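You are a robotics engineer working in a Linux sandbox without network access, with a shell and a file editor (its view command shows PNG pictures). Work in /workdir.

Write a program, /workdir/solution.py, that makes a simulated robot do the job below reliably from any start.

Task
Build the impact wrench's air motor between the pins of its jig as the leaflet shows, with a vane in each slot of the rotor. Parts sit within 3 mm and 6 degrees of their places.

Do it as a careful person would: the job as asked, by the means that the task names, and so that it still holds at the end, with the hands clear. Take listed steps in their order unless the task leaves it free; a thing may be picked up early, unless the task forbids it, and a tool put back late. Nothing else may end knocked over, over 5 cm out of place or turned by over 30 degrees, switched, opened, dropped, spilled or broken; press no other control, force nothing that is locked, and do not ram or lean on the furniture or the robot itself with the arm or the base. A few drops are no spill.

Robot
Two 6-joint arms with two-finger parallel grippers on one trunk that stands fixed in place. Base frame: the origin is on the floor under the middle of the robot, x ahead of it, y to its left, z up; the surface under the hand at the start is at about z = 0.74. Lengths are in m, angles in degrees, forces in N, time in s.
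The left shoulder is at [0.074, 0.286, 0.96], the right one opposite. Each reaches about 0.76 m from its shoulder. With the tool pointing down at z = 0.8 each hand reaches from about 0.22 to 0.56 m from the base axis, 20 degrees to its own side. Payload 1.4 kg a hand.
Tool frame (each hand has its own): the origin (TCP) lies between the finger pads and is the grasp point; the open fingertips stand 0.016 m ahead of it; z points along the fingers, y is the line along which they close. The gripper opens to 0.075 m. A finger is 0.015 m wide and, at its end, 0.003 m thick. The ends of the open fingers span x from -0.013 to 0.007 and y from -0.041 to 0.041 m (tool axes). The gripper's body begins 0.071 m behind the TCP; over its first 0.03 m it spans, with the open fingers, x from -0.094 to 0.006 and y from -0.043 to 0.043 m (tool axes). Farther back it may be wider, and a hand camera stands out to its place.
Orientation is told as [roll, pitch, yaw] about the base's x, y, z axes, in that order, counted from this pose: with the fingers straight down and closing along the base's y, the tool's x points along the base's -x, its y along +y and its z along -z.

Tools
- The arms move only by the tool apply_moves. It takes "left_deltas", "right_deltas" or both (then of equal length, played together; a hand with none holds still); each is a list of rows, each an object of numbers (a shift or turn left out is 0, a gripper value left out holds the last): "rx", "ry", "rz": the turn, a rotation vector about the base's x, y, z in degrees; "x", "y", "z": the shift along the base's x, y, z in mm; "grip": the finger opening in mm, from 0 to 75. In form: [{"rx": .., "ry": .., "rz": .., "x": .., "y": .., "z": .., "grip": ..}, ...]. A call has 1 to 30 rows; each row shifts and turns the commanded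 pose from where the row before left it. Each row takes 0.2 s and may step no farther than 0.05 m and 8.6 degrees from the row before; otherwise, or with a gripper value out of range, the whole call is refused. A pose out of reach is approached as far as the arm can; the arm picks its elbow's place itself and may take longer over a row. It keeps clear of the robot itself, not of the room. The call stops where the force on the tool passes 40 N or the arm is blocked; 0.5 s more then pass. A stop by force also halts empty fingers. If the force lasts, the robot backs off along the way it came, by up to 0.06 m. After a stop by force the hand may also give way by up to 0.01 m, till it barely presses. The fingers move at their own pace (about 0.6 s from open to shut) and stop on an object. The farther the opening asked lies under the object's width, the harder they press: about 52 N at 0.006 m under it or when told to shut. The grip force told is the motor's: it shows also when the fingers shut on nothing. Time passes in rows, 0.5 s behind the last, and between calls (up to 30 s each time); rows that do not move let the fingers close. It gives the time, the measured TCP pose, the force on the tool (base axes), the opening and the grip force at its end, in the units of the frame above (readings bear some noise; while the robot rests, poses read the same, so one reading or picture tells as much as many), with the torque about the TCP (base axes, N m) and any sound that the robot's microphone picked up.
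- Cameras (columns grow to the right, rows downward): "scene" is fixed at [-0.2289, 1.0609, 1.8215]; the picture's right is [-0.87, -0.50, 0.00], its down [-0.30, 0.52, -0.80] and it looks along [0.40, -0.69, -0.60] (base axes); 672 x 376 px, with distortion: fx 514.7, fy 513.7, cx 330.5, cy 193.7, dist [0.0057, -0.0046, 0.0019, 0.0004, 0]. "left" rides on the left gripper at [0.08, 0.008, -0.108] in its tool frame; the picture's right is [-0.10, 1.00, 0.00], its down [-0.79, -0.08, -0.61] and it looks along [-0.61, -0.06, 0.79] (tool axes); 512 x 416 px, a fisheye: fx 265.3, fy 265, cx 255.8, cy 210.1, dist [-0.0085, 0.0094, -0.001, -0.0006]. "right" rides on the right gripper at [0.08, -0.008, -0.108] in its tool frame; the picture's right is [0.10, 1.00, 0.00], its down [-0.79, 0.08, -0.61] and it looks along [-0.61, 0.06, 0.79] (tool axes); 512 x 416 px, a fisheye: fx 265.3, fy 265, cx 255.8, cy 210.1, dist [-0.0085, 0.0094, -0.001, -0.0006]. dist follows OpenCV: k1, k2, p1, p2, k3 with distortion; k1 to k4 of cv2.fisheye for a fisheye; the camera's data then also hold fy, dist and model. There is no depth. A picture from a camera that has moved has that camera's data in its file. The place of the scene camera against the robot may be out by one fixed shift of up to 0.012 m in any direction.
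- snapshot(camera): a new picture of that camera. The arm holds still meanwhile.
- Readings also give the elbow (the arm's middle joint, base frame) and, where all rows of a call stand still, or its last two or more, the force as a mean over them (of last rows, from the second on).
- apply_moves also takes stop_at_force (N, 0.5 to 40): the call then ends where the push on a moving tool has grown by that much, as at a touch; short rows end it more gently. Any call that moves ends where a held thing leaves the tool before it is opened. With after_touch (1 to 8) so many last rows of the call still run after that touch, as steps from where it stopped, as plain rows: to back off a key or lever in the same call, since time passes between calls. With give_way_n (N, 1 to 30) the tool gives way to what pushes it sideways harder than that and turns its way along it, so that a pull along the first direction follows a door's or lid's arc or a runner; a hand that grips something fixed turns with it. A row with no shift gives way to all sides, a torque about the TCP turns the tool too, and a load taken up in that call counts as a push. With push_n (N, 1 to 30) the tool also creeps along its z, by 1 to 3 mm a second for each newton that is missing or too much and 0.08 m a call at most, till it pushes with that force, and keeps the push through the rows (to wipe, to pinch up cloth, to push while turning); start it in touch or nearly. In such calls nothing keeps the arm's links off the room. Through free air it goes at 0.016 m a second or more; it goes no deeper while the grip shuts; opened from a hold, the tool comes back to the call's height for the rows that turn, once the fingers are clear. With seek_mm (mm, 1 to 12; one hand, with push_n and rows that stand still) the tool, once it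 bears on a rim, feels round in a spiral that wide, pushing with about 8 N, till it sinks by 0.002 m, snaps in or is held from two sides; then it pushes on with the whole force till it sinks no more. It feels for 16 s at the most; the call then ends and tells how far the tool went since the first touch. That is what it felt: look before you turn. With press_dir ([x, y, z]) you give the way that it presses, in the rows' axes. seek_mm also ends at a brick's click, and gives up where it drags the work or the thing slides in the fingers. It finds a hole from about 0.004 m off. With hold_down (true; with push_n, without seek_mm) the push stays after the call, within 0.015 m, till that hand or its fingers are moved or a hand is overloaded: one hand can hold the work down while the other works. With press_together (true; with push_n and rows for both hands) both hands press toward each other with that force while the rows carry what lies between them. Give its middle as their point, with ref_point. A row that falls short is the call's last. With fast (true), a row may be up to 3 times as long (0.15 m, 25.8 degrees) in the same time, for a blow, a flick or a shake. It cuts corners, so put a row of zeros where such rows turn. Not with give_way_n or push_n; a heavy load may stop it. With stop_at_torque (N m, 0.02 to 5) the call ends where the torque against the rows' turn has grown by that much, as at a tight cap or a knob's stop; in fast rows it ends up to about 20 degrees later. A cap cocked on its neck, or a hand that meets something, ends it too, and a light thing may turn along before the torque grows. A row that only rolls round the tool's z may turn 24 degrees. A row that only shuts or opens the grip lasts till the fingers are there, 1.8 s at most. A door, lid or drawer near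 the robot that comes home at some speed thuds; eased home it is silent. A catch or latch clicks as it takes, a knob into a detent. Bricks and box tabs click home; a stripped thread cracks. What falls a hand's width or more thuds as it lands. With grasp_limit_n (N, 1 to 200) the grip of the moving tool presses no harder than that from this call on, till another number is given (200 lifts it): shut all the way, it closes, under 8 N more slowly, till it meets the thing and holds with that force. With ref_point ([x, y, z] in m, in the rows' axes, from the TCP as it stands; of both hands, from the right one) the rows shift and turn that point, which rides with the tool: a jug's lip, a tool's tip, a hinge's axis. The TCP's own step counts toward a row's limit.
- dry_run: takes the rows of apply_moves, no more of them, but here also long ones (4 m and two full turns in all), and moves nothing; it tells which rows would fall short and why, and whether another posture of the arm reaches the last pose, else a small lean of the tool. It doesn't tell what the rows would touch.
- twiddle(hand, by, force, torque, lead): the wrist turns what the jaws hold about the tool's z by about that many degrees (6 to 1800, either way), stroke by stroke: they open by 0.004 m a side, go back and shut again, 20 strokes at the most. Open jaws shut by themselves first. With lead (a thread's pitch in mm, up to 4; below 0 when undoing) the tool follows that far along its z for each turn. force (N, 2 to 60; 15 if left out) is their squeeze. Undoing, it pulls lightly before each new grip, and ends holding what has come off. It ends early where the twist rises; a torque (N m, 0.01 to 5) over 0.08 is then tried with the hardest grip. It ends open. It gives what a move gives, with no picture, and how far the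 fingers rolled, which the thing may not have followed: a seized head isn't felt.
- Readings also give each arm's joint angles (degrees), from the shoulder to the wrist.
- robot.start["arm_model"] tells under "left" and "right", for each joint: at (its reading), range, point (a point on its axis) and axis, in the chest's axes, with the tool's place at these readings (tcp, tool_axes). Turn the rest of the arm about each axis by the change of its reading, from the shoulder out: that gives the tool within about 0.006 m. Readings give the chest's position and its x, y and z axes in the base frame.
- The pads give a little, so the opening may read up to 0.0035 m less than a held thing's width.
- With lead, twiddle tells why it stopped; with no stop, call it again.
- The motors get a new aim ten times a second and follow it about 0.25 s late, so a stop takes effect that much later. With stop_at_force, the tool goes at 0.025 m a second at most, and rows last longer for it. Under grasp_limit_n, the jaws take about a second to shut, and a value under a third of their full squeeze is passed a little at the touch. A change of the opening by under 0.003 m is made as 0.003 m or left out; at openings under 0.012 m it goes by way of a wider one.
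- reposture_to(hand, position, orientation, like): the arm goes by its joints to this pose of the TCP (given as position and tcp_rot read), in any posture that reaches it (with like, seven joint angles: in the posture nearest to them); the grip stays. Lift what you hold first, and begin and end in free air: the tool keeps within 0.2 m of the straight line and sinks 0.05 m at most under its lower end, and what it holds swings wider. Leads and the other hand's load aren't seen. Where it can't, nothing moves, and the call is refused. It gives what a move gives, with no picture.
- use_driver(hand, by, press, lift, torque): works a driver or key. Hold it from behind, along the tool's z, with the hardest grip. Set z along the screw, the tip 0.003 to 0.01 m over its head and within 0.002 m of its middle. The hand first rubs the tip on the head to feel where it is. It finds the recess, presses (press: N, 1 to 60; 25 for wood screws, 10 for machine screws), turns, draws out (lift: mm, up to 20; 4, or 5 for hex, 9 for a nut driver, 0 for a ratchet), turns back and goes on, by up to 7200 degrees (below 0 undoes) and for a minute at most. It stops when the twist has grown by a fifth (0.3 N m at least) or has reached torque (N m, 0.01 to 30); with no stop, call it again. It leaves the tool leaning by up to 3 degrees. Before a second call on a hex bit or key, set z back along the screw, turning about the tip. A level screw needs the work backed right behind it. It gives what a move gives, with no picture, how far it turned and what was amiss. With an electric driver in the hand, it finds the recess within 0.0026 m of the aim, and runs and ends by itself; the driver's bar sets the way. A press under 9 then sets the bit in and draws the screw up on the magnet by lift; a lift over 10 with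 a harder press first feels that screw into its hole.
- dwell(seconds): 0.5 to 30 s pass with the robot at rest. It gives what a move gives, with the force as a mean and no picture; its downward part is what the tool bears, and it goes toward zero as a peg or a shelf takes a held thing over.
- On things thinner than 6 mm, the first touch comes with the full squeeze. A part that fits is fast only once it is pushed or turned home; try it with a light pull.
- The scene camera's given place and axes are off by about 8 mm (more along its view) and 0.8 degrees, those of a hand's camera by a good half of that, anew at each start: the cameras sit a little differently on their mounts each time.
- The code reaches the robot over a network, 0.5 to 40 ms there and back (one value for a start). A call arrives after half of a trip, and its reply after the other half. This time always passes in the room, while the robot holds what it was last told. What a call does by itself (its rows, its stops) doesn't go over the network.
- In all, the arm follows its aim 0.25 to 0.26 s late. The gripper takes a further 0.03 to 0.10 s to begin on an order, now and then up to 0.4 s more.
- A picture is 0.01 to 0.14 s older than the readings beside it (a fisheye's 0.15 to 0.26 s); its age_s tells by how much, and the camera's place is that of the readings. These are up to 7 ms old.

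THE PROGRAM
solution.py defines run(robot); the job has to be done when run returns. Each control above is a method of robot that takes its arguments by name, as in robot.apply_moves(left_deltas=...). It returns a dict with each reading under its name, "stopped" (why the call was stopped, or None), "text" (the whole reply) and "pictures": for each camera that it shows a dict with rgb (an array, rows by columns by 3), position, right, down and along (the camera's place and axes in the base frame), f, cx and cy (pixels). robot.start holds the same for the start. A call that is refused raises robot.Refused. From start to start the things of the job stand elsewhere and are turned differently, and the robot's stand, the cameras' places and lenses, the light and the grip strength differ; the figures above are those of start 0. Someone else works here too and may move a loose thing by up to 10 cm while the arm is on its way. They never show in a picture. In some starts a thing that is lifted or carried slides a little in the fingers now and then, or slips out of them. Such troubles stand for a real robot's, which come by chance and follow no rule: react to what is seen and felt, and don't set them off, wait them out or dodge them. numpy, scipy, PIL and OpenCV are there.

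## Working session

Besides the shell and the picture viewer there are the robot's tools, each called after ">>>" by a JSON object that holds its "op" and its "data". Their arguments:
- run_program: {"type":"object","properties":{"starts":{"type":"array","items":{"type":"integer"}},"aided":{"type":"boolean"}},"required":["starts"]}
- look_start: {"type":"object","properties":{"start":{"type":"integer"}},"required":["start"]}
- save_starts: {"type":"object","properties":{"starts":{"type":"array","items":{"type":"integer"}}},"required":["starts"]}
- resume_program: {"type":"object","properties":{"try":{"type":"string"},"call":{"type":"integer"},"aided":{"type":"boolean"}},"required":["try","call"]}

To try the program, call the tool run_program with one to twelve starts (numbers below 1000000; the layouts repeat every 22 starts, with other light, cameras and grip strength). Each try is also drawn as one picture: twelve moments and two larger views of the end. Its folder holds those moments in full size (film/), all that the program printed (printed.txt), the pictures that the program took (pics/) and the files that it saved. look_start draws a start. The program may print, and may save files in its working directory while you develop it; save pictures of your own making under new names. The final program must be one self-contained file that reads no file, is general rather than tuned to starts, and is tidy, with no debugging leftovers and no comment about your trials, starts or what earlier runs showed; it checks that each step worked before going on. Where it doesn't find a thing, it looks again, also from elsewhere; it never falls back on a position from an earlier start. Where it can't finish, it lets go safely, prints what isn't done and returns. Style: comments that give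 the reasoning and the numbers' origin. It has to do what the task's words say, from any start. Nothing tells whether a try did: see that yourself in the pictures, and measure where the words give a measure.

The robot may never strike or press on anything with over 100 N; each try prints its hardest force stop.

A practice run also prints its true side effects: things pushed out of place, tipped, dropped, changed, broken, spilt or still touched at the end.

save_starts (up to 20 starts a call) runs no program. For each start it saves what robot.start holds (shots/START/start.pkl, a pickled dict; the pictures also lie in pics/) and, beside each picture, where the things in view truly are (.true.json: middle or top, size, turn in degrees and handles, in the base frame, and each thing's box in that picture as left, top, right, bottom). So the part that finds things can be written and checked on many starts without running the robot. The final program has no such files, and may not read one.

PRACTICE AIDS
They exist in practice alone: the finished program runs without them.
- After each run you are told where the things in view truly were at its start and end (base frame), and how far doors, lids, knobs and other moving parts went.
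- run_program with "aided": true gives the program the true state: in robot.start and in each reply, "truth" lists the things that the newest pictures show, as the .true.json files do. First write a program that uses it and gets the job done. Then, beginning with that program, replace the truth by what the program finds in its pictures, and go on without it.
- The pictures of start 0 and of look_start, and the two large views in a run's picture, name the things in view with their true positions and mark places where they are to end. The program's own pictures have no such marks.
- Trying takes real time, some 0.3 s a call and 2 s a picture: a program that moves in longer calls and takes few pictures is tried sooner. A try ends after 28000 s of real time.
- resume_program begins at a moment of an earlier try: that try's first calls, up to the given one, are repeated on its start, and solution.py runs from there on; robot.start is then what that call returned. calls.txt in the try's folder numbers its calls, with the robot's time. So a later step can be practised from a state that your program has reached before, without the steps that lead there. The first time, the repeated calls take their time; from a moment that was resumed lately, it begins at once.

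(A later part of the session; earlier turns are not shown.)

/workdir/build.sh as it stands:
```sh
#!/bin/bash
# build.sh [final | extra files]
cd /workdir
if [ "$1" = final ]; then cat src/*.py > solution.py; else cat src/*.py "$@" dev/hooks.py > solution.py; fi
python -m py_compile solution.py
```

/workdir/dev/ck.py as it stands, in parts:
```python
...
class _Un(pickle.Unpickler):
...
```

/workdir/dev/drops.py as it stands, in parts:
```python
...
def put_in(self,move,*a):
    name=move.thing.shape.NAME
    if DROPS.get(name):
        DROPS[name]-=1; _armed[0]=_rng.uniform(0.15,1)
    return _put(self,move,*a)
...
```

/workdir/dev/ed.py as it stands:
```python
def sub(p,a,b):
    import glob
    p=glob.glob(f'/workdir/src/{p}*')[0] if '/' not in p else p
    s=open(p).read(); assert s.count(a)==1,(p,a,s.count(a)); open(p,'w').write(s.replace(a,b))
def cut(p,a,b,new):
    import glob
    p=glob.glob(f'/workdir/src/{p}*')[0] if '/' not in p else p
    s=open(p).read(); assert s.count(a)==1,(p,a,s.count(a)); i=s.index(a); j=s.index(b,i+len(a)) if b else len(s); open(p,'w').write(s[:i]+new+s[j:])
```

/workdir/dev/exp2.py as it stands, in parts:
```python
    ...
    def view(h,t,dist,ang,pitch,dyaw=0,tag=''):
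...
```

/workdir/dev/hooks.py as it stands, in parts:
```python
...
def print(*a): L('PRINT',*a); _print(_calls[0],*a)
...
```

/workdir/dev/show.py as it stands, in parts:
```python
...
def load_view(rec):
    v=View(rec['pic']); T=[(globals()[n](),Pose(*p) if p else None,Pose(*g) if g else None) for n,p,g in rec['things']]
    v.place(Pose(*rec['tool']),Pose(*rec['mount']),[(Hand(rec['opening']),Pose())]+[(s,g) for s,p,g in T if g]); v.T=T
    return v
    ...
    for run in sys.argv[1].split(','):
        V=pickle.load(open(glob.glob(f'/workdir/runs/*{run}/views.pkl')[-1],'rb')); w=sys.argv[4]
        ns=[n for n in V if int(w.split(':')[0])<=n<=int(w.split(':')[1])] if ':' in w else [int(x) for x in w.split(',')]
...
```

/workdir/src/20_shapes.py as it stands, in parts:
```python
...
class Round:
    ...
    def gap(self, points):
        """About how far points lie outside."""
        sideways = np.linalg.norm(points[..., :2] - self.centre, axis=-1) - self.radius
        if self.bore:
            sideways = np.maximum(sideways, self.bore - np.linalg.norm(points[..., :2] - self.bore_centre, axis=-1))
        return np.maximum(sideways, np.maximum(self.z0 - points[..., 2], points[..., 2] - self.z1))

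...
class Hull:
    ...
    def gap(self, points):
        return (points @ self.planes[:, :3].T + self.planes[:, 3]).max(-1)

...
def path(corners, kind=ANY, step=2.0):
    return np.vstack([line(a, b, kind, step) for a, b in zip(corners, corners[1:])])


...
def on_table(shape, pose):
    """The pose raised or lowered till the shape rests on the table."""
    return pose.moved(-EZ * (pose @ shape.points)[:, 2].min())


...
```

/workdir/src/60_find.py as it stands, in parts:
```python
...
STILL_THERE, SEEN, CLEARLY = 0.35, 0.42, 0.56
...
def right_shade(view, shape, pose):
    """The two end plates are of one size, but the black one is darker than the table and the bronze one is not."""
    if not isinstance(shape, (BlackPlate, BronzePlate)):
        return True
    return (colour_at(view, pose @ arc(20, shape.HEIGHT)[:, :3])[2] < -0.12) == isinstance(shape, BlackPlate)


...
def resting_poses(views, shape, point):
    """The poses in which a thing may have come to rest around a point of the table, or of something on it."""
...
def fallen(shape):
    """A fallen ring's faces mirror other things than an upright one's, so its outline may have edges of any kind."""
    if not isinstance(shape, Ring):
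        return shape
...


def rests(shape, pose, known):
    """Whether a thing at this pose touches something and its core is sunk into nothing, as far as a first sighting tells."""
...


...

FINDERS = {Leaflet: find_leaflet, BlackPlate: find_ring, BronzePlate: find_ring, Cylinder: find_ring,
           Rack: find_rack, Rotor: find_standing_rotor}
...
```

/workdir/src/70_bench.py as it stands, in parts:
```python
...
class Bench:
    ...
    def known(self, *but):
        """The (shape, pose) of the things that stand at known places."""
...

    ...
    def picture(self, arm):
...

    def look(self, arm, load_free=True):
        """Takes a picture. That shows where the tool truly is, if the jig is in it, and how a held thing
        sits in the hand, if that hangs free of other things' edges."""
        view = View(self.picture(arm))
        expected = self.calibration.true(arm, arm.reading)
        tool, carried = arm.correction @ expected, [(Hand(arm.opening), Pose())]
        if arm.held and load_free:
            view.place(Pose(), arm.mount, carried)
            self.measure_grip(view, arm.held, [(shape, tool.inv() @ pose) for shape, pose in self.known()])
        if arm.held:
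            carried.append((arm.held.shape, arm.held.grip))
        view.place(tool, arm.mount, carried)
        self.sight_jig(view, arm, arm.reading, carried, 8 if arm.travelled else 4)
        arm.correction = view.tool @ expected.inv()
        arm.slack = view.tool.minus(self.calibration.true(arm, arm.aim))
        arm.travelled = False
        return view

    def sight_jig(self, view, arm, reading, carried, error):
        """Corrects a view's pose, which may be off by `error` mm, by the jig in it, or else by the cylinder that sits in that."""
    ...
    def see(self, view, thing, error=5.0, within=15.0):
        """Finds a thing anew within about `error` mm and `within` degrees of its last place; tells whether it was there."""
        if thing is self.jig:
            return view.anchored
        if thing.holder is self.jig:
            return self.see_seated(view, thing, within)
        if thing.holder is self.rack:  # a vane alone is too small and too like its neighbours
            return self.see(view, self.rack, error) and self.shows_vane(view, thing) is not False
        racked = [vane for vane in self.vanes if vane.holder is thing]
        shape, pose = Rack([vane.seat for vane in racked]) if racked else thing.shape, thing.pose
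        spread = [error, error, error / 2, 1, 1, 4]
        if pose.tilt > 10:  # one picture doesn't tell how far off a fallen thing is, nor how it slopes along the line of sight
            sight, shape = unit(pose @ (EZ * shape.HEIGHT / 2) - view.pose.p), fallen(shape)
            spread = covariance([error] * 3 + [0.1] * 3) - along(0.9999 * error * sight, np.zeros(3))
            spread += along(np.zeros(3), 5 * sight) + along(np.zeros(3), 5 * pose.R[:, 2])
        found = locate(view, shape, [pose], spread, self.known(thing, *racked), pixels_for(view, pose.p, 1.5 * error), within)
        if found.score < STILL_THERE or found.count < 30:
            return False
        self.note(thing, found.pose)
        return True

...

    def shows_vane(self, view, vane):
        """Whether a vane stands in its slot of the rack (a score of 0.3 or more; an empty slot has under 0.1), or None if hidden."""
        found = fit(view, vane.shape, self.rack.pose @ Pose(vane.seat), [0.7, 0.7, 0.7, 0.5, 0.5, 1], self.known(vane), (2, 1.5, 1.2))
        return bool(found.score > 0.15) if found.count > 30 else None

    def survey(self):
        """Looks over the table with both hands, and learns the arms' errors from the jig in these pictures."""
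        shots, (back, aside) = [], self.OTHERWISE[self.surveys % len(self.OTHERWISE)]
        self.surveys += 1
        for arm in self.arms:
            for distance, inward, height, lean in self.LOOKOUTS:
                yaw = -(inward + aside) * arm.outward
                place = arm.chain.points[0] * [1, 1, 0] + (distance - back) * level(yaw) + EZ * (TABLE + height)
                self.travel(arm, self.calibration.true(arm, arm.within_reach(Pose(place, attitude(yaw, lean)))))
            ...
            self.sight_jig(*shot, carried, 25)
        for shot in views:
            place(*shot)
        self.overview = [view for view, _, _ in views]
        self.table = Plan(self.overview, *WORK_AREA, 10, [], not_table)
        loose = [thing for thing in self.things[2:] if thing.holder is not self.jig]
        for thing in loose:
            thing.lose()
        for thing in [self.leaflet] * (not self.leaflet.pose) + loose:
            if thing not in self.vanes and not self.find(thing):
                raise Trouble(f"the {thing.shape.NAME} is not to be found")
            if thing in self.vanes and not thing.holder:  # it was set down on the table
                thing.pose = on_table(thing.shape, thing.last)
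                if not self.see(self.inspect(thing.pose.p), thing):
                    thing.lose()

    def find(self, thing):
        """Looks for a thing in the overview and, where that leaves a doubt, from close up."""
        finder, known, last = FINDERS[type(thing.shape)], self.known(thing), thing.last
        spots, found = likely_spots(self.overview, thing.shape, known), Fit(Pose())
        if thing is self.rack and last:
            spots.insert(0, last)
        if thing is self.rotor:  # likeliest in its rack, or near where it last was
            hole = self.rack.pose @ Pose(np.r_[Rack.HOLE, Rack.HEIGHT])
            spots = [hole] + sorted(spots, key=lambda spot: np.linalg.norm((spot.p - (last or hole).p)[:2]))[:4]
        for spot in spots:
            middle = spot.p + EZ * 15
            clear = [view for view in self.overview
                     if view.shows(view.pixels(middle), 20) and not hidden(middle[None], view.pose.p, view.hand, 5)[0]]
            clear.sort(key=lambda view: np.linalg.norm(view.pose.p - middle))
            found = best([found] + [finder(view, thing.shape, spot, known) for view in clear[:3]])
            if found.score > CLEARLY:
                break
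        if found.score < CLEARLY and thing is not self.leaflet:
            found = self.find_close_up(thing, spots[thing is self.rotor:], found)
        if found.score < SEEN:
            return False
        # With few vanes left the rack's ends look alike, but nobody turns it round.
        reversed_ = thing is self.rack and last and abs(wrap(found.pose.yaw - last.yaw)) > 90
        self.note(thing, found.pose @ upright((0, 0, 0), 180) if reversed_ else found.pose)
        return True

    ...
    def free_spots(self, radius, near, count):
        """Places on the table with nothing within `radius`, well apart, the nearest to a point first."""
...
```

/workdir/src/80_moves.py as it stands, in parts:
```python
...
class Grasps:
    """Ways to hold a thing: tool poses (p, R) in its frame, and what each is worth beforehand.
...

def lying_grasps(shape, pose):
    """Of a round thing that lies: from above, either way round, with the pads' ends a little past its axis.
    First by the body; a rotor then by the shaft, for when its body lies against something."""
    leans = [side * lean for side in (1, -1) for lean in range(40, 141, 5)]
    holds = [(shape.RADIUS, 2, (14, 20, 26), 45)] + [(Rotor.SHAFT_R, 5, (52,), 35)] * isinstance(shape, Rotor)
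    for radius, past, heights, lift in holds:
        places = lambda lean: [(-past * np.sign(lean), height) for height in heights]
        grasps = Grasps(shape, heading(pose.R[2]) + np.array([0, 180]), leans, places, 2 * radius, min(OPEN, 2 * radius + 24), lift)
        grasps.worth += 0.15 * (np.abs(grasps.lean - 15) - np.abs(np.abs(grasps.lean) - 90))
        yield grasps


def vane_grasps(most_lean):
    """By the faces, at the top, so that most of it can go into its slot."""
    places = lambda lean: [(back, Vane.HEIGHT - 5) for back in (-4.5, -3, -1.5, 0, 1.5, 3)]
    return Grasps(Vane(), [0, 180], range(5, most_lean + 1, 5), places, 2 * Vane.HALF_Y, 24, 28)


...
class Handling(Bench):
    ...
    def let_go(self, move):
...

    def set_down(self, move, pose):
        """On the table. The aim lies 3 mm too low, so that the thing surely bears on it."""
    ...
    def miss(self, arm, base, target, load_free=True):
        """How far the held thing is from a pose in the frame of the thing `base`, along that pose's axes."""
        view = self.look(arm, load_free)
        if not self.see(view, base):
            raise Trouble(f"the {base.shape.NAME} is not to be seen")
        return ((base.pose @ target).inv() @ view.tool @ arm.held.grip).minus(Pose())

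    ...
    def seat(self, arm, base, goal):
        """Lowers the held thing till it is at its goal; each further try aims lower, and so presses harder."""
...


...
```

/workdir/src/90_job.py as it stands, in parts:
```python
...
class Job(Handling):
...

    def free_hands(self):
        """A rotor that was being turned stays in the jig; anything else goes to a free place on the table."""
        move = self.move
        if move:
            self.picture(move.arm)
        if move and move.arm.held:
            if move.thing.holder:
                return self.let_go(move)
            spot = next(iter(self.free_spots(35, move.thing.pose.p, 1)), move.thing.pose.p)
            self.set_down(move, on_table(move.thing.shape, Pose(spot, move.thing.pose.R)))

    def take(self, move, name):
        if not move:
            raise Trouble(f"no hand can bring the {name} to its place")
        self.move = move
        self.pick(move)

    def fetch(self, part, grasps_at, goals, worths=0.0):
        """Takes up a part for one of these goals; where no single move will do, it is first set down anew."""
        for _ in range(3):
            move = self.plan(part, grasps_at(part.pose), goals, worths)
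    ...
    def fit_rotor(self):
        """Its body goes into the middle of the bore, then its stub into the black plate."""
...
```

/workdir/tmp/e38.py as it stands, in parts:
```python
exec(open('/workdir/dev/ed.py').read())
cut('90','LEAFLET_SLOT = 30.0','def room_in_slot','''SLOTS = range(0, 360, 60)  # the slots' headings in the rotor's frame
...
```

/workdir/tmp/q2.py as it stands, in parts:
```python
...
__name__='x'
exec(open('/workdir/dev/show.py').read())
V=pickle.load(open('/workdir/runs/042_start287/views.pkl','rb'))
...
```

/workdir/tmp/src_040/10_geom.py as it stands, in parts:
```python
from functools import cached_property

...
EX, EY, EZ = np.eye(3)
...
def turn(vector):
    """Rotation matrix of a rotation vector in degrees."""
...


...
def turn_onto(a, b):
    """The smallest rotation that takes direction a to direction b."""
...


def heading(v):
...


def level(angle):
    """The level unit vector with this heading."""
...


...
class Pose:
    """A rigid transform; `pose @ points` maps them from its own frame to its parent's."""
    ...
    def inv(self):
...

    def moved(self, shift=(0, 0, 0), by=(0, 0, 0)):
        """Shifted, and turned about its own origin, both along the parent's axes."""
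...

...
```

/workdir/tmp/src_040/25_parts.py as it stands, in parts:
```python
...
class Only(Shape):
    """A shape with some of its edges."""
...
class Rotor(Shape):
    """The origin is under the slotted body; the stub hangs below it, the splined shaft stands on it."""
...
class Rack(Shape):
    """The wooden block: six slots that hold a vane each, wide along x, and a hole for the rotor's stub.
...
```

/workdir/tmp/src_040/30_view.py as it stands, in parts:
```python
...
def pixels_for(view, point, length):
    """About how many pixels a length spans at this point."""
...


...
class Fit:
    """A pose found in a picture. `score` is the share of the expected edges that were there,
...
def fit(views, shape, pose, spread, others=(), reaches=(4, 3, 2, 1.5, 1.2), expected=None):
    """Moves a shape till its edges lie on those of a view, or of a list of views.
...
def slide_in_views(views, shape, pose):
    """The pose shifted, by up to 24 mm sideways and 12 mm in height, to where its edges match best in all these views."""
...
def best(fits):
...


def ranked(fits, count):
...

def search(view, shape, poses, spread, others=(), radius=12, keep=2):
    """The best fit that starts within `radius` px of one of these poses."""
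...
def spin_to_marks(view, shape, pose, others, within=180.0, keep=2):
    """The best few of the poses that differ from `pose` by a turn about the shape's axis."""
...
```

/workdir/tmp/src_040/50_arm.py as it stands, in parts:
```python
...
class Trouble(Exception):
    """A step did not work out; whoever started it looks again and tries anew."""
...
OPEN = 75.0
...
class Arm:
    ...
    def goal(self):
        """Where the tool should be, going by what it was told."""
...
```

View /workdir/tmp/a.png

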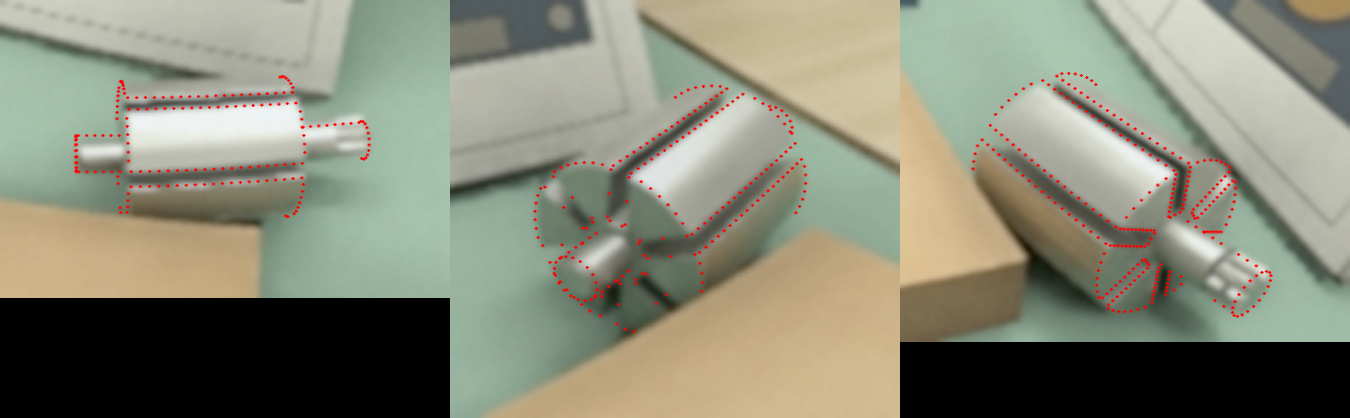

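```bash
cd /workdir && cp -r src tmp/src_042 && grep -h "fallen " runs/0[234]*/log.txt | awk '{print $3}' | sort | uniq -c; grep "fallen " runs/0[234]*/log.txt | sed 's/.*runs.//; s/.log.txt:/ /' | awk '{for(i=1;i<=NF;i++) if($i ~ /^0\.[0-9][0-9]$/){print int($i*20)/20; break}}' | sort | uniq -c; ls runs | wc -l; du -sh runs
```

```text
     28 black
     22 cylinder
    154 rotor
     60 0
      5 0.1
     16 0.15
     29 0.2
     22 0.25
     22 0.3
      7 0.35
     12 0.4
     12 0.45
     10 0.5
      5 0.55
      4 0.6
152
19G	runs
```

```bash
cd /workdir && cat > tmp/q3.py <<'E'
import sys; sys.argv=['x']
__name__='x'
exec(open('/workdir/dev/show.py').read())
import re
rows=[]
for d in sorted(glob.glob('/workdir/runs/04[012]_*')):
    if not os.path.exists(d+'/views.pkl'): continue
    V=pickle.load(open(d+'/views.pkl','rb')); L=open(d+'/log.txt').read().split('\n')
    ns=[int(l[1:l.index(']')]) for l in L if 'see rack True' in l]
    for n in ns[::3]+([455,492] if d.endswith('042_start321') else []):
        v=load_view(V[n]); rack=[p for s,p,g in v.T if isinstance(s,Rack)][0]; vanes=[(s,p) for s,p,g in v.T if isinstance(s,Vane) and p and not g]
        if not vanes: continue
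        s0,p0=min(vanes,key=lambda a:np.linalg.norm((a[1].p-v.tool@(EZ*11))[:2])); known=[(s,p) for s,p,g in v.T if p and not g and s is not s0]
        old=fit(v,s0,p0,[0.7,0.7,0.7,0.5,0.5,1],known,(2,1.5,1.2))
        new=search(v,s0,[p0],[1,1,0.7,0.5,0.5,1],known,pixels_for(v,p0.p,3))
        emp=[]
        for slot in Rack.SLOTS:
            q=rack@Pose(slot)
            if min(np.linalg.norm(q.p-p.p) for s,p in vanes)>10:
                f=search(v,s0,[q],[1,1,0.7,0.5,0.5,1],known+[(s0,p0)],pixels_for(v,p0.p,3))
                if f.count>30: emp.append(f.score)
        rows.append((old.score,old.count,new.score,new.count,*(p0.inv()@new.pose).p,max(emp,default=0)))
        if old.score<.3 or new.score<.35: print(d[-12:],n,np.array(rows[-1]))
r=np.array(rows); print(len(r)); print(np.percentile(r,[0,2,10,50,90,98,100],axis=0))
E
timeout 570 python tmp/q3.py
```

```text
041_start286 442 [ 0.4  42.    0.34 40.   -1.47 -0.62 -1.36  0.02]
041_start286 1212 [ 0.36 51.    0.33 53.   -0.27 -0.16  0.27  0.17]
041_start291 287 [ 0.24 45.    0.29 40.   -2.41  1.15 -1.88  0.09]
041_start293 328 [ 0.46 53.    0.31 55.   -0.9  -0.19  1.29  0.  ]
041_start293 427 [ 0.37 38.    0.33 36.   -0.38 -0.51 -0.58  0.01]
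042_start292 181 [ 0.26 35.    0.45 31.   -1.32 -0.67 -2.75  0.  ]
042_start300 240 [ 0.25 35.    0.16 15.   -1.32 -1.34 -2.5   0.1 ]
042_start300 372 [ 0.32 38.    0.31 24.   -0.37 -1.17 -0.47  0.08]
042_start321 492 [ 0.   53.    0.52 53.    0.19 -2.4  -0.13  0.23]
042_start321 662 [ 0.   53.    0.46 53.    0.18 -2.47 -0.03  0.18]
042_start321 792 [ 0.   53.    0.52 53.    0.16 -2.31  0.06  0.16]
042_start321 455 [ 0.01 53.    0.47 53.    0.61 -1.93 -0.34  0.17]
042_start321 492 [ 0.   53.    0.52 53.    0.19 -2.4  -0.13  0.23]
86
[[ 0.   30.    0.16 15.   -2.41 -2.47 -2.75  0.  ]
 [ 0.   34.4   0.3  27.5  -2.18 -2.4  -2.43  0.  ]
 [ 0.32 38.5   0.38 36.5  -1.16 -0.66 -1.6   0.  ]
 [ 0.49 53.    0.52 51.   -0.05 -0.15 -0.32  0.05]
 [ 0.69 53.    0.73 53.    1.12  0.05  0.66  0.21]
 [ 0.77 55.7   0.8  59.2   2.47  0.26  1.29  0.33]
 [ 0.81 62.    0.82 62.    2.84  1.15  1.49  0.54]]
```

```bash
cd /workdir && cat > tmp/e39.py <<'E'
exec(open('/workdir/dev/ed.py').read())
sub('70','''        self.sight_jig(view, arm, arm.reading, carried, 8 if arm.travelled else 4)
''','''        if arm.travelled or np.hypot(*tool.p[:2]) < 60:  # from afar, the jig tells a small step less well than the joints do
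            self.sight_jig(view, arm, arm.reading, carried, 8 if arm.travelled else 4)
''')
sub('70','''        if thing.holder is self.rack:  # a vane alone is too small and too like its neighbours
            return self.see(view, self.rack, error) and self.shows_vane(view, thing) is not False
''','''        if thing.holder is self.rack:  # a vane alone is too small and too like its neighbours
            return self.see(view, self.rack, error) and self.see_racked(view, thing)
''')
cut('70','    def shows_vane(','    def survey(','''    def see_racked(self, view, vane):
        """Tells whether a vane may be in its slot of the rack. Seen edge on, it only shows its place sideways."""
        pose = vane.pose
        found = search(view, vane.shape, [pose], [1, 1, 0.7, 0.5, 0.5, 1], self.known(vane), pixels_for(view, pose.p, 3))
        if found.score > STILL_THERE:
            vane.pose = pose @ Pose(EY * (pose.inv() @ found.pose.p))
        return found.score > 0.15 or found.count < 30  # most empty slots score less

''')
cut('70','''            if thing in self.vanes and not thing.holder:  # it was set''','\n    def find(','')
sub('70','''        for thing in [self.leaflet] * (not self.leaflet.pose) + loose:
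            if thing not in self.vanes and not self.find(thing):
''','''        for thing in [self.leaflet] * (not self.leaflet.pose) + loose:
            if thing not in self.vanes and not self.find(thing):  # the vanes are found with their rack
''')
sub('80','''        if not self.see(view, base):
            raise Trouble(f"the {base.shape.NAME} is not to be seen")''','''        # A low hand may hide the rotor, whose place the jig tells as well.
        if not self.see(view, base) and not (base.holder and view.anchored):
            raise Trouble(f"the {base.shape.NAME} is not to be seen")''')
cut('90','    def free_hands(','    def take(','''    def free_hands(self):
        """A rotor that was being turned stays in the jig; a vane, which would fall over on the table, goes back into the rack."""
        move = self.move
        if move:
            self.picture(move.arm)
        if not (move and move.arm.held):
            return
        thing = move.thing
        if thing in self.vanes:
            rim = Pose(np.r_[thing.seat[:2], Rack.HEIGHT])
            with suppress(Trouble):
                self.put_in(move, self.rack, rim.moved(EZ * 25), [(self.enter, rim, (0.8, 0.4), spiral), (self.seat, Pose(thing.seat))])
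                thing.holder = self.rack
        if thing.holder:
            self.let_go(move)
        elif move.arm.held:
            spot = next(iter(self.free_spots(35, thing.pose.p, 1)), thing.pose.p)
            self.set_down(move, on_table(thing.shape, Pose(spot, thing.pose.R)))

''')
sub('10','from functools import cached_property','from contextlib import suppress\nfrom functools import cached_property')
E
python tmp/e39.py; cat dev/drops.py | head -40; cat dev/stop.py; sed -n '/def survey/,/def find(/p' src/70_bench.py | tail -14
```

```text
# forced drops: the fingers open at a random point of a carry to the jig
import random
DROPS={'black end plate':1,'cylinder':1,'rotor':3,'bronze end plate':0}
_follow=Arm.follow
_armed=[None]
def follow(self,aims,pace,turning=6.0):
    if _armed[0] is None or not self.held: return _follow(self,aims,pace,turning)
    share=_armed[0]; _armed[0]=None
    rows=[]; play=self.play; self.play=rows.extend; _follow(self,aims,pace,turning); del self.play
    length=np.cumsum([np.linalg.norm([r['x'],r['y'],r['z']]) for r in rows]); k=int(np.searchsorted(length,share*length[-1]))
    rows[k]['grip']=min(75,self.opening+14); thing,self.held=self.held,None
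    self.play(rows[:k+4]); self.aim=self.reading; self.fingers(0); self.held=thing
    L('FORCED drop',thing.shape.NAME,'share %.2f'%share)
    self.take_readings(self.robot.dwell(seconds=0.5))
Arm.follow=follow
_put=Job.put_in
def put_in(self,move,*a):
    name=move.thing.shape.NAME
    if DROPS.get(name):
        DROPS[name]-=1; _armed[0]=_rng.uniform(0.15,1)
    return _put(self,move,*a)
Job.put_in=put_in
_fv=Job.fit_vane
def fit_vane(self):
    print('rotor is in'); self.empty=[]; self.bronze.holder=self.jig
Job.fit_vane=fit_vane
_init=Job.__init__
def init(self,robot):
    global _rng
    _rng=random.Random(int(os.getcwd().split('start')[-1])); _init(self,robot)
Job.__init__=init
def fit_vane(self):
    print('rotor is in'); self.empty=[]; self.bronze.holder=self.jig
Job.fit_vane=fit_vane
            place(*shot)
            self.sight_jig(*shot, carried, 25)
        for shot in views:
            place(*shot)
        self.overview = [view for view, _, _ in views]
        self.table = Plan(self.overview, *WORK_AREA, 10, [], not_table)
        loose = [thing for thing in self.things[2:] if thing.holder is not self.jig]
        for thing in loose:
            thing.lose()
        for thing in [self.leaflet] * (not self.leaflet.pose) + loose:
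            if thing not in self.vanes and not self.find(thing):  # the vanes are found with their rack
                raise Trouble(f"the {thing.shape.NAME} is not to be found")

    def find(self, thing):
```

```bash
cd /workdir && cat > tmp/q4.py <<'E'
# offline re-run of find_fallen on logged cases
import sys; a=sys.argv[1:]; sys.argv=['x']
__name__='x'
exec(open('/workdir/dev/show.py').read())
import re,time
cases=[]
for d in sorted(glob.glob('/workdir/runs/0[234]*')):
    if not os.path.exists(d+'/views.pkl'): continue
    for l in open(d+'/log.txt'):
        m=re.search(r'fallen (\w+).*?\[(\d+), (\d+), (\d+)\] spot \[(.*?)\] (\S+)',l)
        if m: cases.append((d,m.group(1),[int(m.group(k)) for k in (2,3,4)],[float(x) for x in m.group(5).split()],float(m.group(6))))
cases=[c for c in cases if c[4]>=0.3]
print(len(cases)); out=[]
for k,(d,name,ns,spot,sc) in enumerate(cases):
    V=pickle.load(open(d+'/views.pkl','rb')); out.append((d[-12:],name,[V[n] for n in ns],spot,sc))
pickle.dump(out,open('/workdir/tmp/fallen.pkl','wb'))
for k,o in enumerate(out): print(k,o[0],o[1],o[3],o[4])
E
python tmp/q4.py | awk '{printf "%s; ", $0} END{print ""}' | cut -c1-5000
```

```text
72; 0 029_start244 cylinder [-66.0, 90.0, 0.0] 0.43; 1 029_start244 cylinder [-66.0, 90.0, 0.0] 0.43; 2 029_start244 cylinder [-66.0, 90.0, 0.0] 0.44; 3 029_start244 cylinder [-66.0, 90.0, 0.0] 0.45; 4 029_start244 cylinder [-66.0, 90.0, 0.0] 0.43; 5 029_start244 cylinder [-66.0, 90.0, 0.0] 0.45; 6 029_start244 cylinder [-66.0, 90.0, 0.0] 0.43; 7 029_start245 cylinder [-138.0, 34.0, 0.0] 0.46; 8 029_start245 cylinder [-138.0, 34.0, 0.0] 0.43; 9 029_start245 cylinder [-136.0, 36.0, 0.0] 0.44; 10 029_start245 cylinder [-134.0, 32.0, 0.0] 0.47; 11 029_start245 cylinder [-136.0, 34.0, 0.0] 0.47; 12 029_start245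 cylinder [-136.0, 36.0, 0.0] 0.47; 13 029_start245 cylinder [-138.0, 34.0, 0.0] 0.47; 14 029_start246 black [0.0, 0.0, 0.0] 0.59; 15 029_start246 black [-104.0, 48.0, 0.0] 0.32; 16 029_start246 black [-98.5, 64.5, 1.8] 0.31; 17 029_start246 black [0.0, 0.0, 0.0] 0.3; 18 029_start246 black [-94.0, 72.0, 0.0] 0.31; 19 029_start246 black [-100.6, 47.1, 1.0] 0.31; 20 029_start246 black [0.0, 0.0, 0.0] 0.6; 21 029_start246 black [-102.0, 48.0, 0.0] 0.3; 22 029_start246 black [-98.4, 65.2, 1.0] 0.32; 23 029_start246 black [106.0, 180.0, 0.0] 0.33; 24 029_start246 black [0.0, 0.0, 0.0] 0.64; 25 029_start246 black [0.0, 0.0, 0.0] 0.61; 26 029_start247 rotor [-108.6, -138.4, 3.0] 0.31; 27 029_start247 rotor [26.0, 324.0, 0.0] 0.33; 28 029_start247 rotor [-11.5, -164.0, 2.5] 0.31; 29 029_start247 rotor [-108.3, -138.8, 3.0] 0.35; 30 029_start247 rotor [26.0, 330.0, 0.0] 0.39; 31 029_start247 rotor [26.0, 326.0, 0.0] 0.4; 32 029_start247 rotor [-96.3, -94.6, 2.5] 0.3; 33 029_start247 rotor [-108.0, -139.1, 2.6] 0.31; 34 029_start247 rotor [24.0, 402.0, 0.0] 0.34; 35 029_start250 rotor [-142.0, -48.0, 0.0] 0.53; 36 029_start250 rotor [-120.0, 68.0, 0.0] 0.51; 37 029_start250 rotor [-114.0, 80.0, 0.0] 0.5; 38 030_start244 cylinder [-66.0, 90.0, 0.0] 0.56; 39 031_start247 rotor [0.0, 0.0, 0.0] 0.63; 40 032_start245 cylinder [-138.0, 34.0, 0.0] 0.57; 41 033_start255 rotor [58.0, -156.0, 0.0] 0.34; 42 033_start255 rotor [-84.0, 122.0, 0.0] 0.33; 43 033_start255 rotor [62.0, 180.0, 0.0] 0.31; 44 033_start256 rotor [56.0, -152.0, 0.0] 0.54; 45 033_start258 rotor [34.0, -186.0, 0.0] 0.47; 46 033_start258 rotor [36.0, -190.0, 0.0] 0.48; 47 034_start259 rotor [72.0, -154.0, 0.0] 0.47; 48 034_start260 rotor [34.0, -146.0, 0.0] 0.52; 49 036_start271 rotor [76.0, -148.0, 0.0] 0.56; 50 036_start271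 rotor [72.0, -148.0, 0.0] 0.54; 51 037_start278 rotor [70.0, -156.0, 0.0] 0.48; 52 037_start281 rotor [72.0, -154.0, 0.0] 0.5; 53 041_start293 rotor [76.0, -148.0, 0.0] 0.47; 54 041_start293 rotor [68.0, -146.0, 0.0] 0.52; 55 041_start293 rotor [78.0, -148.0, 0.0] 0.54; 56 042_start287 rotor [52.0, -174.0, 0.0] 0.4; 57 042_start287 rotor [7.0, -177.3, 1.5] 0.3; 58 042_start287 rotor [0.0, 0.0, 0.0] 0.3; 59 042_start287 rotor [20.0, 328.0, 0.0] 0.33; 60 042_start287 rotor [52.0, -176.0, 0.0] 0.38; 61 042_start287 rotor [7.8, -176.4, -0.7] 0.32; 62 042_start287 rotor [52.0, -174.0, 0.0] 0.44; 63 042_start287 rotor [52.0, -174.0, 0.0] 0.4; 64 042_start287 rotor [52.0, -172.0, 0.0] 0.38; 65 042_start287 rotor [8.5, -176.1, -0.6] 0.35; 66 042_start287 rotor [52.0, -174.0, 0.0] 0.38; 67 042_start287 rotor [8.8, -176.9, -1.0] 0.35; 68 042_start287 rotor [22.0, 328.0, 0.0] 0.31; 69 042_start287 rotor [52.0, -174.0, 0.0] 0.43; 70 042_start293 rotor [74.0, -148.0, 0.0] 0.5; 71 042_start300 rotor [70.0, -154.0, 0.0] 0.56; 
```

```bash
cd /workdir && cat > tmp/q5.py <<'E'
import sys; a=sys.argv[1:]; sys.argv=['x']
__name__='x'
exec(open('/workdir/dev/show.py').read())
import time
C=pickle.load(open('/workdir/tmp/fallen.pkl','rb'))
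def ff(views, shape, spot, known):
    heights = np.arange(0, 90, 2.0)
    around = spot.p * [1, 1, 0] + heights[:, None] * EZ
    top = heights[np.min([other.gap(pose.inv() @ around) for other, pose in known], axis=0) < 20].max(initial=0) - 18
    rough, spread = fallen(shape), [15, 15, 8, 8, 8, 8]
    def settled(poses):
        starts=ranked([slide_in_views(views, rough, pose) for pose in poses],16)
        return [fit(views, rough, start.pose, spread, known, (5, 4, 3, 2.5)) for start in starts]
    def judged(pose):
        pose = fit(views, shape, pose, spread, known, (3, 2.5, 2)).pose
        parts = [shape, Only(shape, shape.ends) if isinstance(shape, Rotor) else rough]
        fits = [[fit(view, part, pose, [1] * 6, known, (2, 1.2)) for view in views] for part in parts]
        score = np.mean([sum(one.score * one.count for one in some) / (sum(one.count for one in some) + 8) for some in fits])
        return Fit(pose, score * (rests(shape, pose, known) and right_shade(views[0], shape, pose)))
    def finish(fits):
        poses = [found.pose for found in fits]
        if isinstance(shape, Ring):
            poses = [turned for pose in poses[:2] for view in views for turned in spin_to_marks(view, shape, pose, known, keep=1)]
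        else:
            poses += [pose @ Pose(EZ * shape.HEIGHT, turn(EX * 180)) for pose in poses]
        return best(judged(pose) for pose in poses)
    fits = ranked(settled(pose for height in np.arange(0, max(top, 0) + 12, 20) for pose in resting_poses(views, shape, spot.p * [1, 1, 0] + EZ * height)),4)
    out=[finish(fits)]
    middle=Pose(EZ*shape.HEIGHT/2)
    for _ in range(2):
        p=out[-1].pose
        nudged=[p@middle@Pose((0,0,0),turn(8*side*axis))@middle.inv() for axis in np.eye(3) for side in (1,-1)]
        out.append(best([out[-1],finish(ranked(settled(nudged),2))]))
    return out
for k in map(int,a):
    run,name,recs,spot,sc=C[k]; views=[load_view(r) for r in recs]; known=[(s,p) for s,p,g in views[0].T if p and not g]
    shape={'rotor':Rotor,'black':BlackPlate,'cylinder':Cylinder}[name](); t=time.process_time()
    o=ff(views,shape,Pose(spot),known)
    print(k,run,name,sc,' | '.join('%.2f %s h%.0f t%.0f'%(f.score,(f.pose@(EZ*20)).round(0),heading(f.pose.R[:,2]),f.pose.tilt) for f in o),'%.0fs'%(time.process_time()-t),flush=True)
E
(timeout 560 python tmp/q5.py 56 60 62 63 64 69 45 47 51 53 70 7 35 > tmp/o1.txt &  timeout 560 python tmp/q5.py 30 31 27 34 59 41 42 65 29 58 23 15 > tmp/o2.txt; wait); cat tmp/o1.txt tmp/o2.txt
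```

```text
56 042_start287 rotor 0.4 0.40 [  61. -185.   14.] h-74 t81 | 0.41 [  63. -185.   16.] h108 t95 | 0.45 [  60. -183.   18.] h-68 t91 22s
60 042_start287 rotor 0.38 0.38 [  67. -190.   15.] h105 t100 | 0.46 [  60. -184.   18.] h-70 t90 | 0.46 [  60. -184.   18.] h-70 t90 21s
62 042_start287 rotor 0.44 0.44 [  62. -185.   16.] h107 t94 | 0.45 [  60. -183.   18.] h-69 t91 | 0.46 [  60. -183.   18.] h-69 t90 26s
63 042_start287 rotor 0.4 0.40 [  63. -184.   15.] h-75 t84 | 0.49 [  60. -183.   17.] h-69 t90 | 0.50 [  60. -183.   17.] h-69 t90 20s
64 042_start287 rotor 0.38 0.38 [  64. -186.   13.] h104 t101 | 0.46 [  61. -183.   17.] h-68 t90 | 0.47 [  61. -183.   17.] h-68 t90 22s
69 042_start287 rotor 0.43 0.43 [  61. -184.   17.] h110 t91 | 0.48 [  60. -183.   17.] h-69 t90 | 0.48 [  60. -183.   17.] h-69 t90 25s
45 033_start258 rotor 0.47 0.47 [  33. -181.   15.] h-69 t88 | 0.48 [  32. -181.   16.] h-69 t88 | 0.48 [  32. -181.   16.] h-69 t88 15s
47 034_start259 rotor 0.47 0.47 [  77. -154.   22.] h-6 t79 | 0.47 [  77. -154.   22.] h-6 t79 | 0.47 [  77. -154.   22.] h-6 t79 15s
51 037_start278 rotor 0.48 0.48 [  66. -152.   19.] h-2 t90 | 0.48 [  66. -152.   19.] h-2 t90 | 0.48 [  66. -152.   19.] h-2 t90 14s
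53 041_start293 rotor 0.47 0.47 [  87. -148.   27.] h-1 t62 | 0.48 [  87. -147.   27.] h-1 t62 | 0.48 [  87. -147.   27.] h-1 t62 12s
70 042_start293 rotor 0.5 0.50 [  87. -148.   27.] h-1 t62 | 0.50 [  87. -148.   27.] h-1 t62 | 0.50 [  87. -148.   27.] h-1 t62 11s
7 029_start245 cylinder 0.46 0.51 [-138.   33.   24.] h-110 t88 | 0.51 [-139.   32.   26.] h-108 t90 | 0.54 [-139.   32.   26.] h-108 t90 21s
35 029_start250 rotor 0.53 0.53 [-143.  -40.   17.] h100 t90 | 0.53 [-143.  -40.   17.] h100 t90 | 0.53 [-143.  -40.   17.] h100 t90 12s
30 029_start247 rotor 0.39 0.39 [ 28. 353.  23.] h89 t94 | 0.39 [ 28. 353.  23.] h89 t94 | 0.39 [ 28. 353.  23.] h89 t94 14s
31 029_start247 rotor 0.4 0.40 [ 28. 352.  22.] h90 t91 | 0.40 [ 28. 352.  22.] h90 t91 | 0.40 [ 28. 352.  22.] h90 t91 11s
27 029_start247 rotor 0.33 0.33 [ 30. 347.  20.] h95 t77 | 0.34 [ 32. 356.  15.] h96 t74 | 0.34 [ 32. 356.  15.] h96 t74 14s
34 029_start247 rotor 0.34 0.34 [ 32. 376.  12.] h-90 t92 | 0.36 [ 32. 360.  13.] h-93 t84 | 0.37 [ 31. 360.  13.] h-92 t85 16s
59 042_start287 rotor 0.33 0.33 [ 23. 351.  19.] h88 t92 | 0.33 [ 23. 351.  19.] h88 t92 | 0.33 [ 23. 351.  19.] h88 t92 16s
41 033_start255 rotor 0.34 0.34 [  82. -160.   21.] h-93 t85 | 0.34 [  82. -160.   21.] h-93 t85 | 0.34 [  82. -160.   21.] h-93 t85 23s
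42 033_start255 rotor 0.33 0.33 [-82. 126.  25.] h-100 t130 | 0.33 [-82. 126.  25.] h-100 t130 | 0.33 [-82. 126.  25.] h-100 t130 31s
65 042_start287 rotor 0.35 0.35 [  36. -186.   36.] h-91 t69 | 0.35 [  36. -186.   36.] h-91 t69 | 0.35 [  36. -186.   36.] h-91 t69 15s
29 029_start247 rotor 0.35 0.00 [-129. -131.   14.] h76 t93 | 0.00 [-129. -131.   14.] h76 t93 | 0.00 [-129. -131.   14.] h76 t93 25s
58 042_start287 rotor 0.3 0.30 [14. -2. 88.] h-45 t121 | 0.30 [  5. -15.  94.] h-39 t126 | 0.30 [  5. -15.  94.] h-39 t126 44s
23 029_start246 black 0.33 0.00 [120. 162.  25.] h-26 t50 | 0.00 [120. 162.  25.] h-26 t50 | 0.00 [120. 162.  25.] h-26 t50 19s
15 029_start246 black 0.32 0.00 [-102.   52.   42.] h118 t22 | 0.00 [-102.   52.   42.] h118 t22 | 0.00 [-102.   52.   42.] h118 t22 12s
```

```bash
cd /workdir && cat > tmp/e40.py <<'E'
exec(open('/workdir/dev/ed.py').read())
cut('60','''    rough, spread = fallen(shape), [15, 15, 8, 8, 8, 8]''','FINDERS = ','''    rough, spread, middle = fallen(shape), [15, 15, 8, 8, 8, 8], Pose(EZ * shape.HEIGHT / 2)

    def judged(pose):
        """Each view gets a fit of its own. Only the rotor's ends tell which way round it lies, so they count extra."""
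        pose = fit(views, shape, pose, spread, known, (3, 2.5, 2)).pose
        parts = [shape, Only(shape, shape.ends) if isinstance(shape, Rotor) else rough]
        fits = [[fit(view, part, pose, [1] * 6, known, (2, 1.2)) for view in views] for part in parts]
        score = np.mean([sum(one.score * one.count for one in some) / (sum(one.count for one in some) + 8) for some in fits])
        return Fit(pose, score * (rests(shape, pose, known) and right_shade(views[0], shape, pose)))

    def best_near(poses, count):
        starts = ranked([slide_in_views(views, rough, pose) for pose in poses], 16)
        poses = [found.pose for found in ranked([fit(views, rough, start.pose, spread, known, (5, 4, 3, 2.5)) for start in starts], count)]
        if isinstance(shape, Ring):
            poses = [turned for pose in poses[:2] for view in views for turned in spin_to_marks(view, shape, pose, known, keep=1)]
        else:
            poses += [pose @ Pose(EZ * shape.HEIGHT, turn(EX * 180)) for pose in poses]
        return best(judged(pose) for pose in poses)

    found = best_near([pose for height in np.arange(0, max(top, 0) + 12, 20)
                       for pose in resting_poses(views, shape, spot.p * [1, 1, 0] + EZ * height)], 4)
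    for _ in range(2 * (found.score > 0.3)):  # a fit stops at the first edges that it meets; a nudge may lead on to the right ones
        nudged = [found.pose @ middle @ Pose(R=turn(angle * axis)) @ middle.inv() for axis in (EX, EY, EZ) for angle in (-8, 8)]
        found = best([found, best_near(nudged, 2)])
    return found


''')
sub('60','range(2 * (found.score > 0.3))','range(2 if found.score > 0.3 else 0)')
E
python tmp/e40.py; cat dev/ck.py; ls runs/042_start287/ck*
```

```text
exec(open('/workdir/dev/common.py').read())
class _Un(pickle.Unpickler):
    def persistent_load(s,i): return None if i[0]=='@' else globals()[i]
def load_ck(run,what,nth=0):
    L=open(f'/workdir/runs/{run}/log.txt').read().split('\n'); n=int([l for l in L if "STEP ['"+what in l and 'doubt' not in l][nth].split(']')[0][1:])
    j=Job.__new__(Job); j.__dict__.update(_Un(open(f'/workdir/runs/{run}/ck{n}.pkl','rb')).load()); j.n=n; return j
RUNS={int(f.split('start')[1])%22:os.path.basename(f) for f in sorted(glob.glob('/workdir/runs/03[467]_start*'))}
runs/042_start287/ck0.pkl
runs/042_start287/ck103.pkl
runs/042_start287/ck121.pkl
runs/042_start287/ck214.pkl
runs/042_start287/ck26.pkl
runs/042_start287/ck296.pkl
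runs/042_start287/ck330.pkl
runs/042_start287/ck413.pkl
runs/042_start287/ck495.pkl
runs/042_start287/ck577.pkl
runs/042_start287/ck61.pkl
runs/042_start287/ck611.pkl
```

```bash
cd /workdir && cat > tmp/q6.py <<'E'
exec(open('/workdir/dev/ck.py').read())
j=Job.__new__(Job); j.__dict__.update(_Un(open('/workdir/runs/042_start287/ck330.pkl','rb')).load())
print('leaflet',j.leaflet.pose.p,j.leaflet.pose.yaw,'rack',j.rack.pose.p,j.rack.pose.yaw)
class Done(Exception): pass
def take(self,move,name):
    if move: T=move.thing.pose@move.grasp; print('move',move.arm.side,move.merit,'z',T.R[:,2],'grasp',move.grasp.p,'w',move.grasps.width,'goal',move.goal.p,move.goal.R[:,2])
    else: print('none')
    raise Done
Job.take=take
for c,h in (((60,-183),-69),((60,-183),111),((70,-150),-80),((75,-120),-80),((75,-120),100),((75,-120),0),((85,-120),180),((90,-100),90),((90,-100),-90)):
    axis=level(h); j.rotor.pose=Pose(np.r_[c,18]-20*axis,turn_onto(EZ,axis)); print(c,h,end=' ')
    try: j.fit_rotor()
    except Done: pass
E
python tmp/q6.py
```

```text
leaflet [102.34  -0.     0.  ] 0.40226466471989847 rack [ -49.37 -163.19   -0.53] -80.37567232944708
(60, -183) -69 none
(60, -183) 111 none
(70, -150) -80 none
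(75, -120) -80 none
(75, -120) 100 none
(75, -120) 0 move right 95.94059452830382 z [ 0.57 -0.   -0.82] grasp [-7.01  0.    7.69] w 36.0 goal [-145.18  -63.32   17.65] [0.26 0.97 0.  ]
(85, -120) 180 move right 90.32578511748841 z [ 0.57 -0.   -0.82] grasp [ 4.01 -0.   58.31] w 10.0 goal [-56.   111.32  17.65] [-0.5  -0.87  0.  ]
(90, -100) 90 none
(90, -100) -90 none
```

```bash
cd /workdir && cat > tmp/e41.py <<'E'
exec(open('/workdir/dev/ed.py').read())
cut('80','def lying_grasps(','def vane_grasps(','''def lying_grasps(shape, pose):
    """Of a round thing that lies: from above, either way round, with the pads' ends a little past its axis.
    First by the body; a rotor then by the shaft, for when its body lies against something; last from aslant, which reaches farther."""
    leans = [side * lean for side in (1, -1) for lean in range(40, 141, 5)]
    holds = [(shape.RADIUS, 2, (14, 20, 26), 24, 45)] + [(Rotor.SHAFT_R, 4, (52,), 18, 35)] * isinstance(shape, Rotor)
    for rolls in ([0], [-15, 15], [-30, 30]):
        for radius, past, heights, spare, lift in holds:
            places = lambda lean: [(-past * np.sign(lean), height) for height in heights]
            yaws = heading(pose.R[2]) + np.add.outer([0, 180], rolls).ravel()
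            grasps = Grasps(shape, yaws, leans, places, 2 * radius, min(OPEN, 2 * radius + spare), lift)
            grasps.worth += 0.15 * (np.abs(grasps.lean - 15) - np.abs(np.abs(grasps.lean) - 90))
            yield grasps


''')
E
python tmp/e41.py; python tmp/q6.py
```

```text
leaflet [102.34  -0.     0.  ] 0.40226466471989847 rack [ -49.37 -163.19   -0.53] -80.37567232944708
(60, -183) -69 move right 69.05161003917246 z [ 0.47  0.18 -0.87] grasp [-5.44  4.41 52.  ] w 10.0 goal [-147.17   62.67   17.74] [ 0.36 -0.93 -0.  ]
(60, -183) 111 none
(70, -150) -80 move right 71.03385855791221 z [ 0.49  0.09 -0.87] grasp [-4.5   5.36 52.  ] w 10.0 goal [-148.45   62.13   18.  ] [ 0.42 -0.91 -0.  ]
(75, -120) -80 move right 71.03385855791221 z [ 0.49  0.09 -0.87] grasp [-4.5   5.36 52.  ] w 10.0 goal [-148.45   62.13   18.  ] [ 0.42 -0.91 -0.  ]
(75, -120) 100 none
(75, -120) 0 move right 95.94059452830382 z [ 0.57 -0.   -0.82] grasp [-7.01  0.    7.69] w 36.0 goal [-145.18  -63.32   17.65] [0.26 0.97 0.  ]
(85, -120) 180 move right 91.32578511748841 z [ 0.57 -0.   -0.82] grasp [ 5.01 -0.   58.31] w 10.0 goal [-56.   111.32  17.65] [-0.5  -0.87  0.  ]
(90, -100) 90 none
(90, -100) -90 none
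```

```bash
cd /workdir && cat > dev/vback.py <<'E'
# forced trouble with a vane in hand (starts above 321 only)
_put=Job.put_in; _cnt=[0]
def put_in(self,move,base,above,stages):
    if base is self.rotor and int(os.getcwd().split('start')[-1])>321:
        _cnt[0]+=1
        if _cnt[0] in (1,4,8):
            _put(self,move,base,above,[]); raise Trouble('FORCED')
    return _put(self,move,base,above,stages)
Job.put_in=put_in
E
./build.sh dev/vback.py
```

```text
(no output)
```

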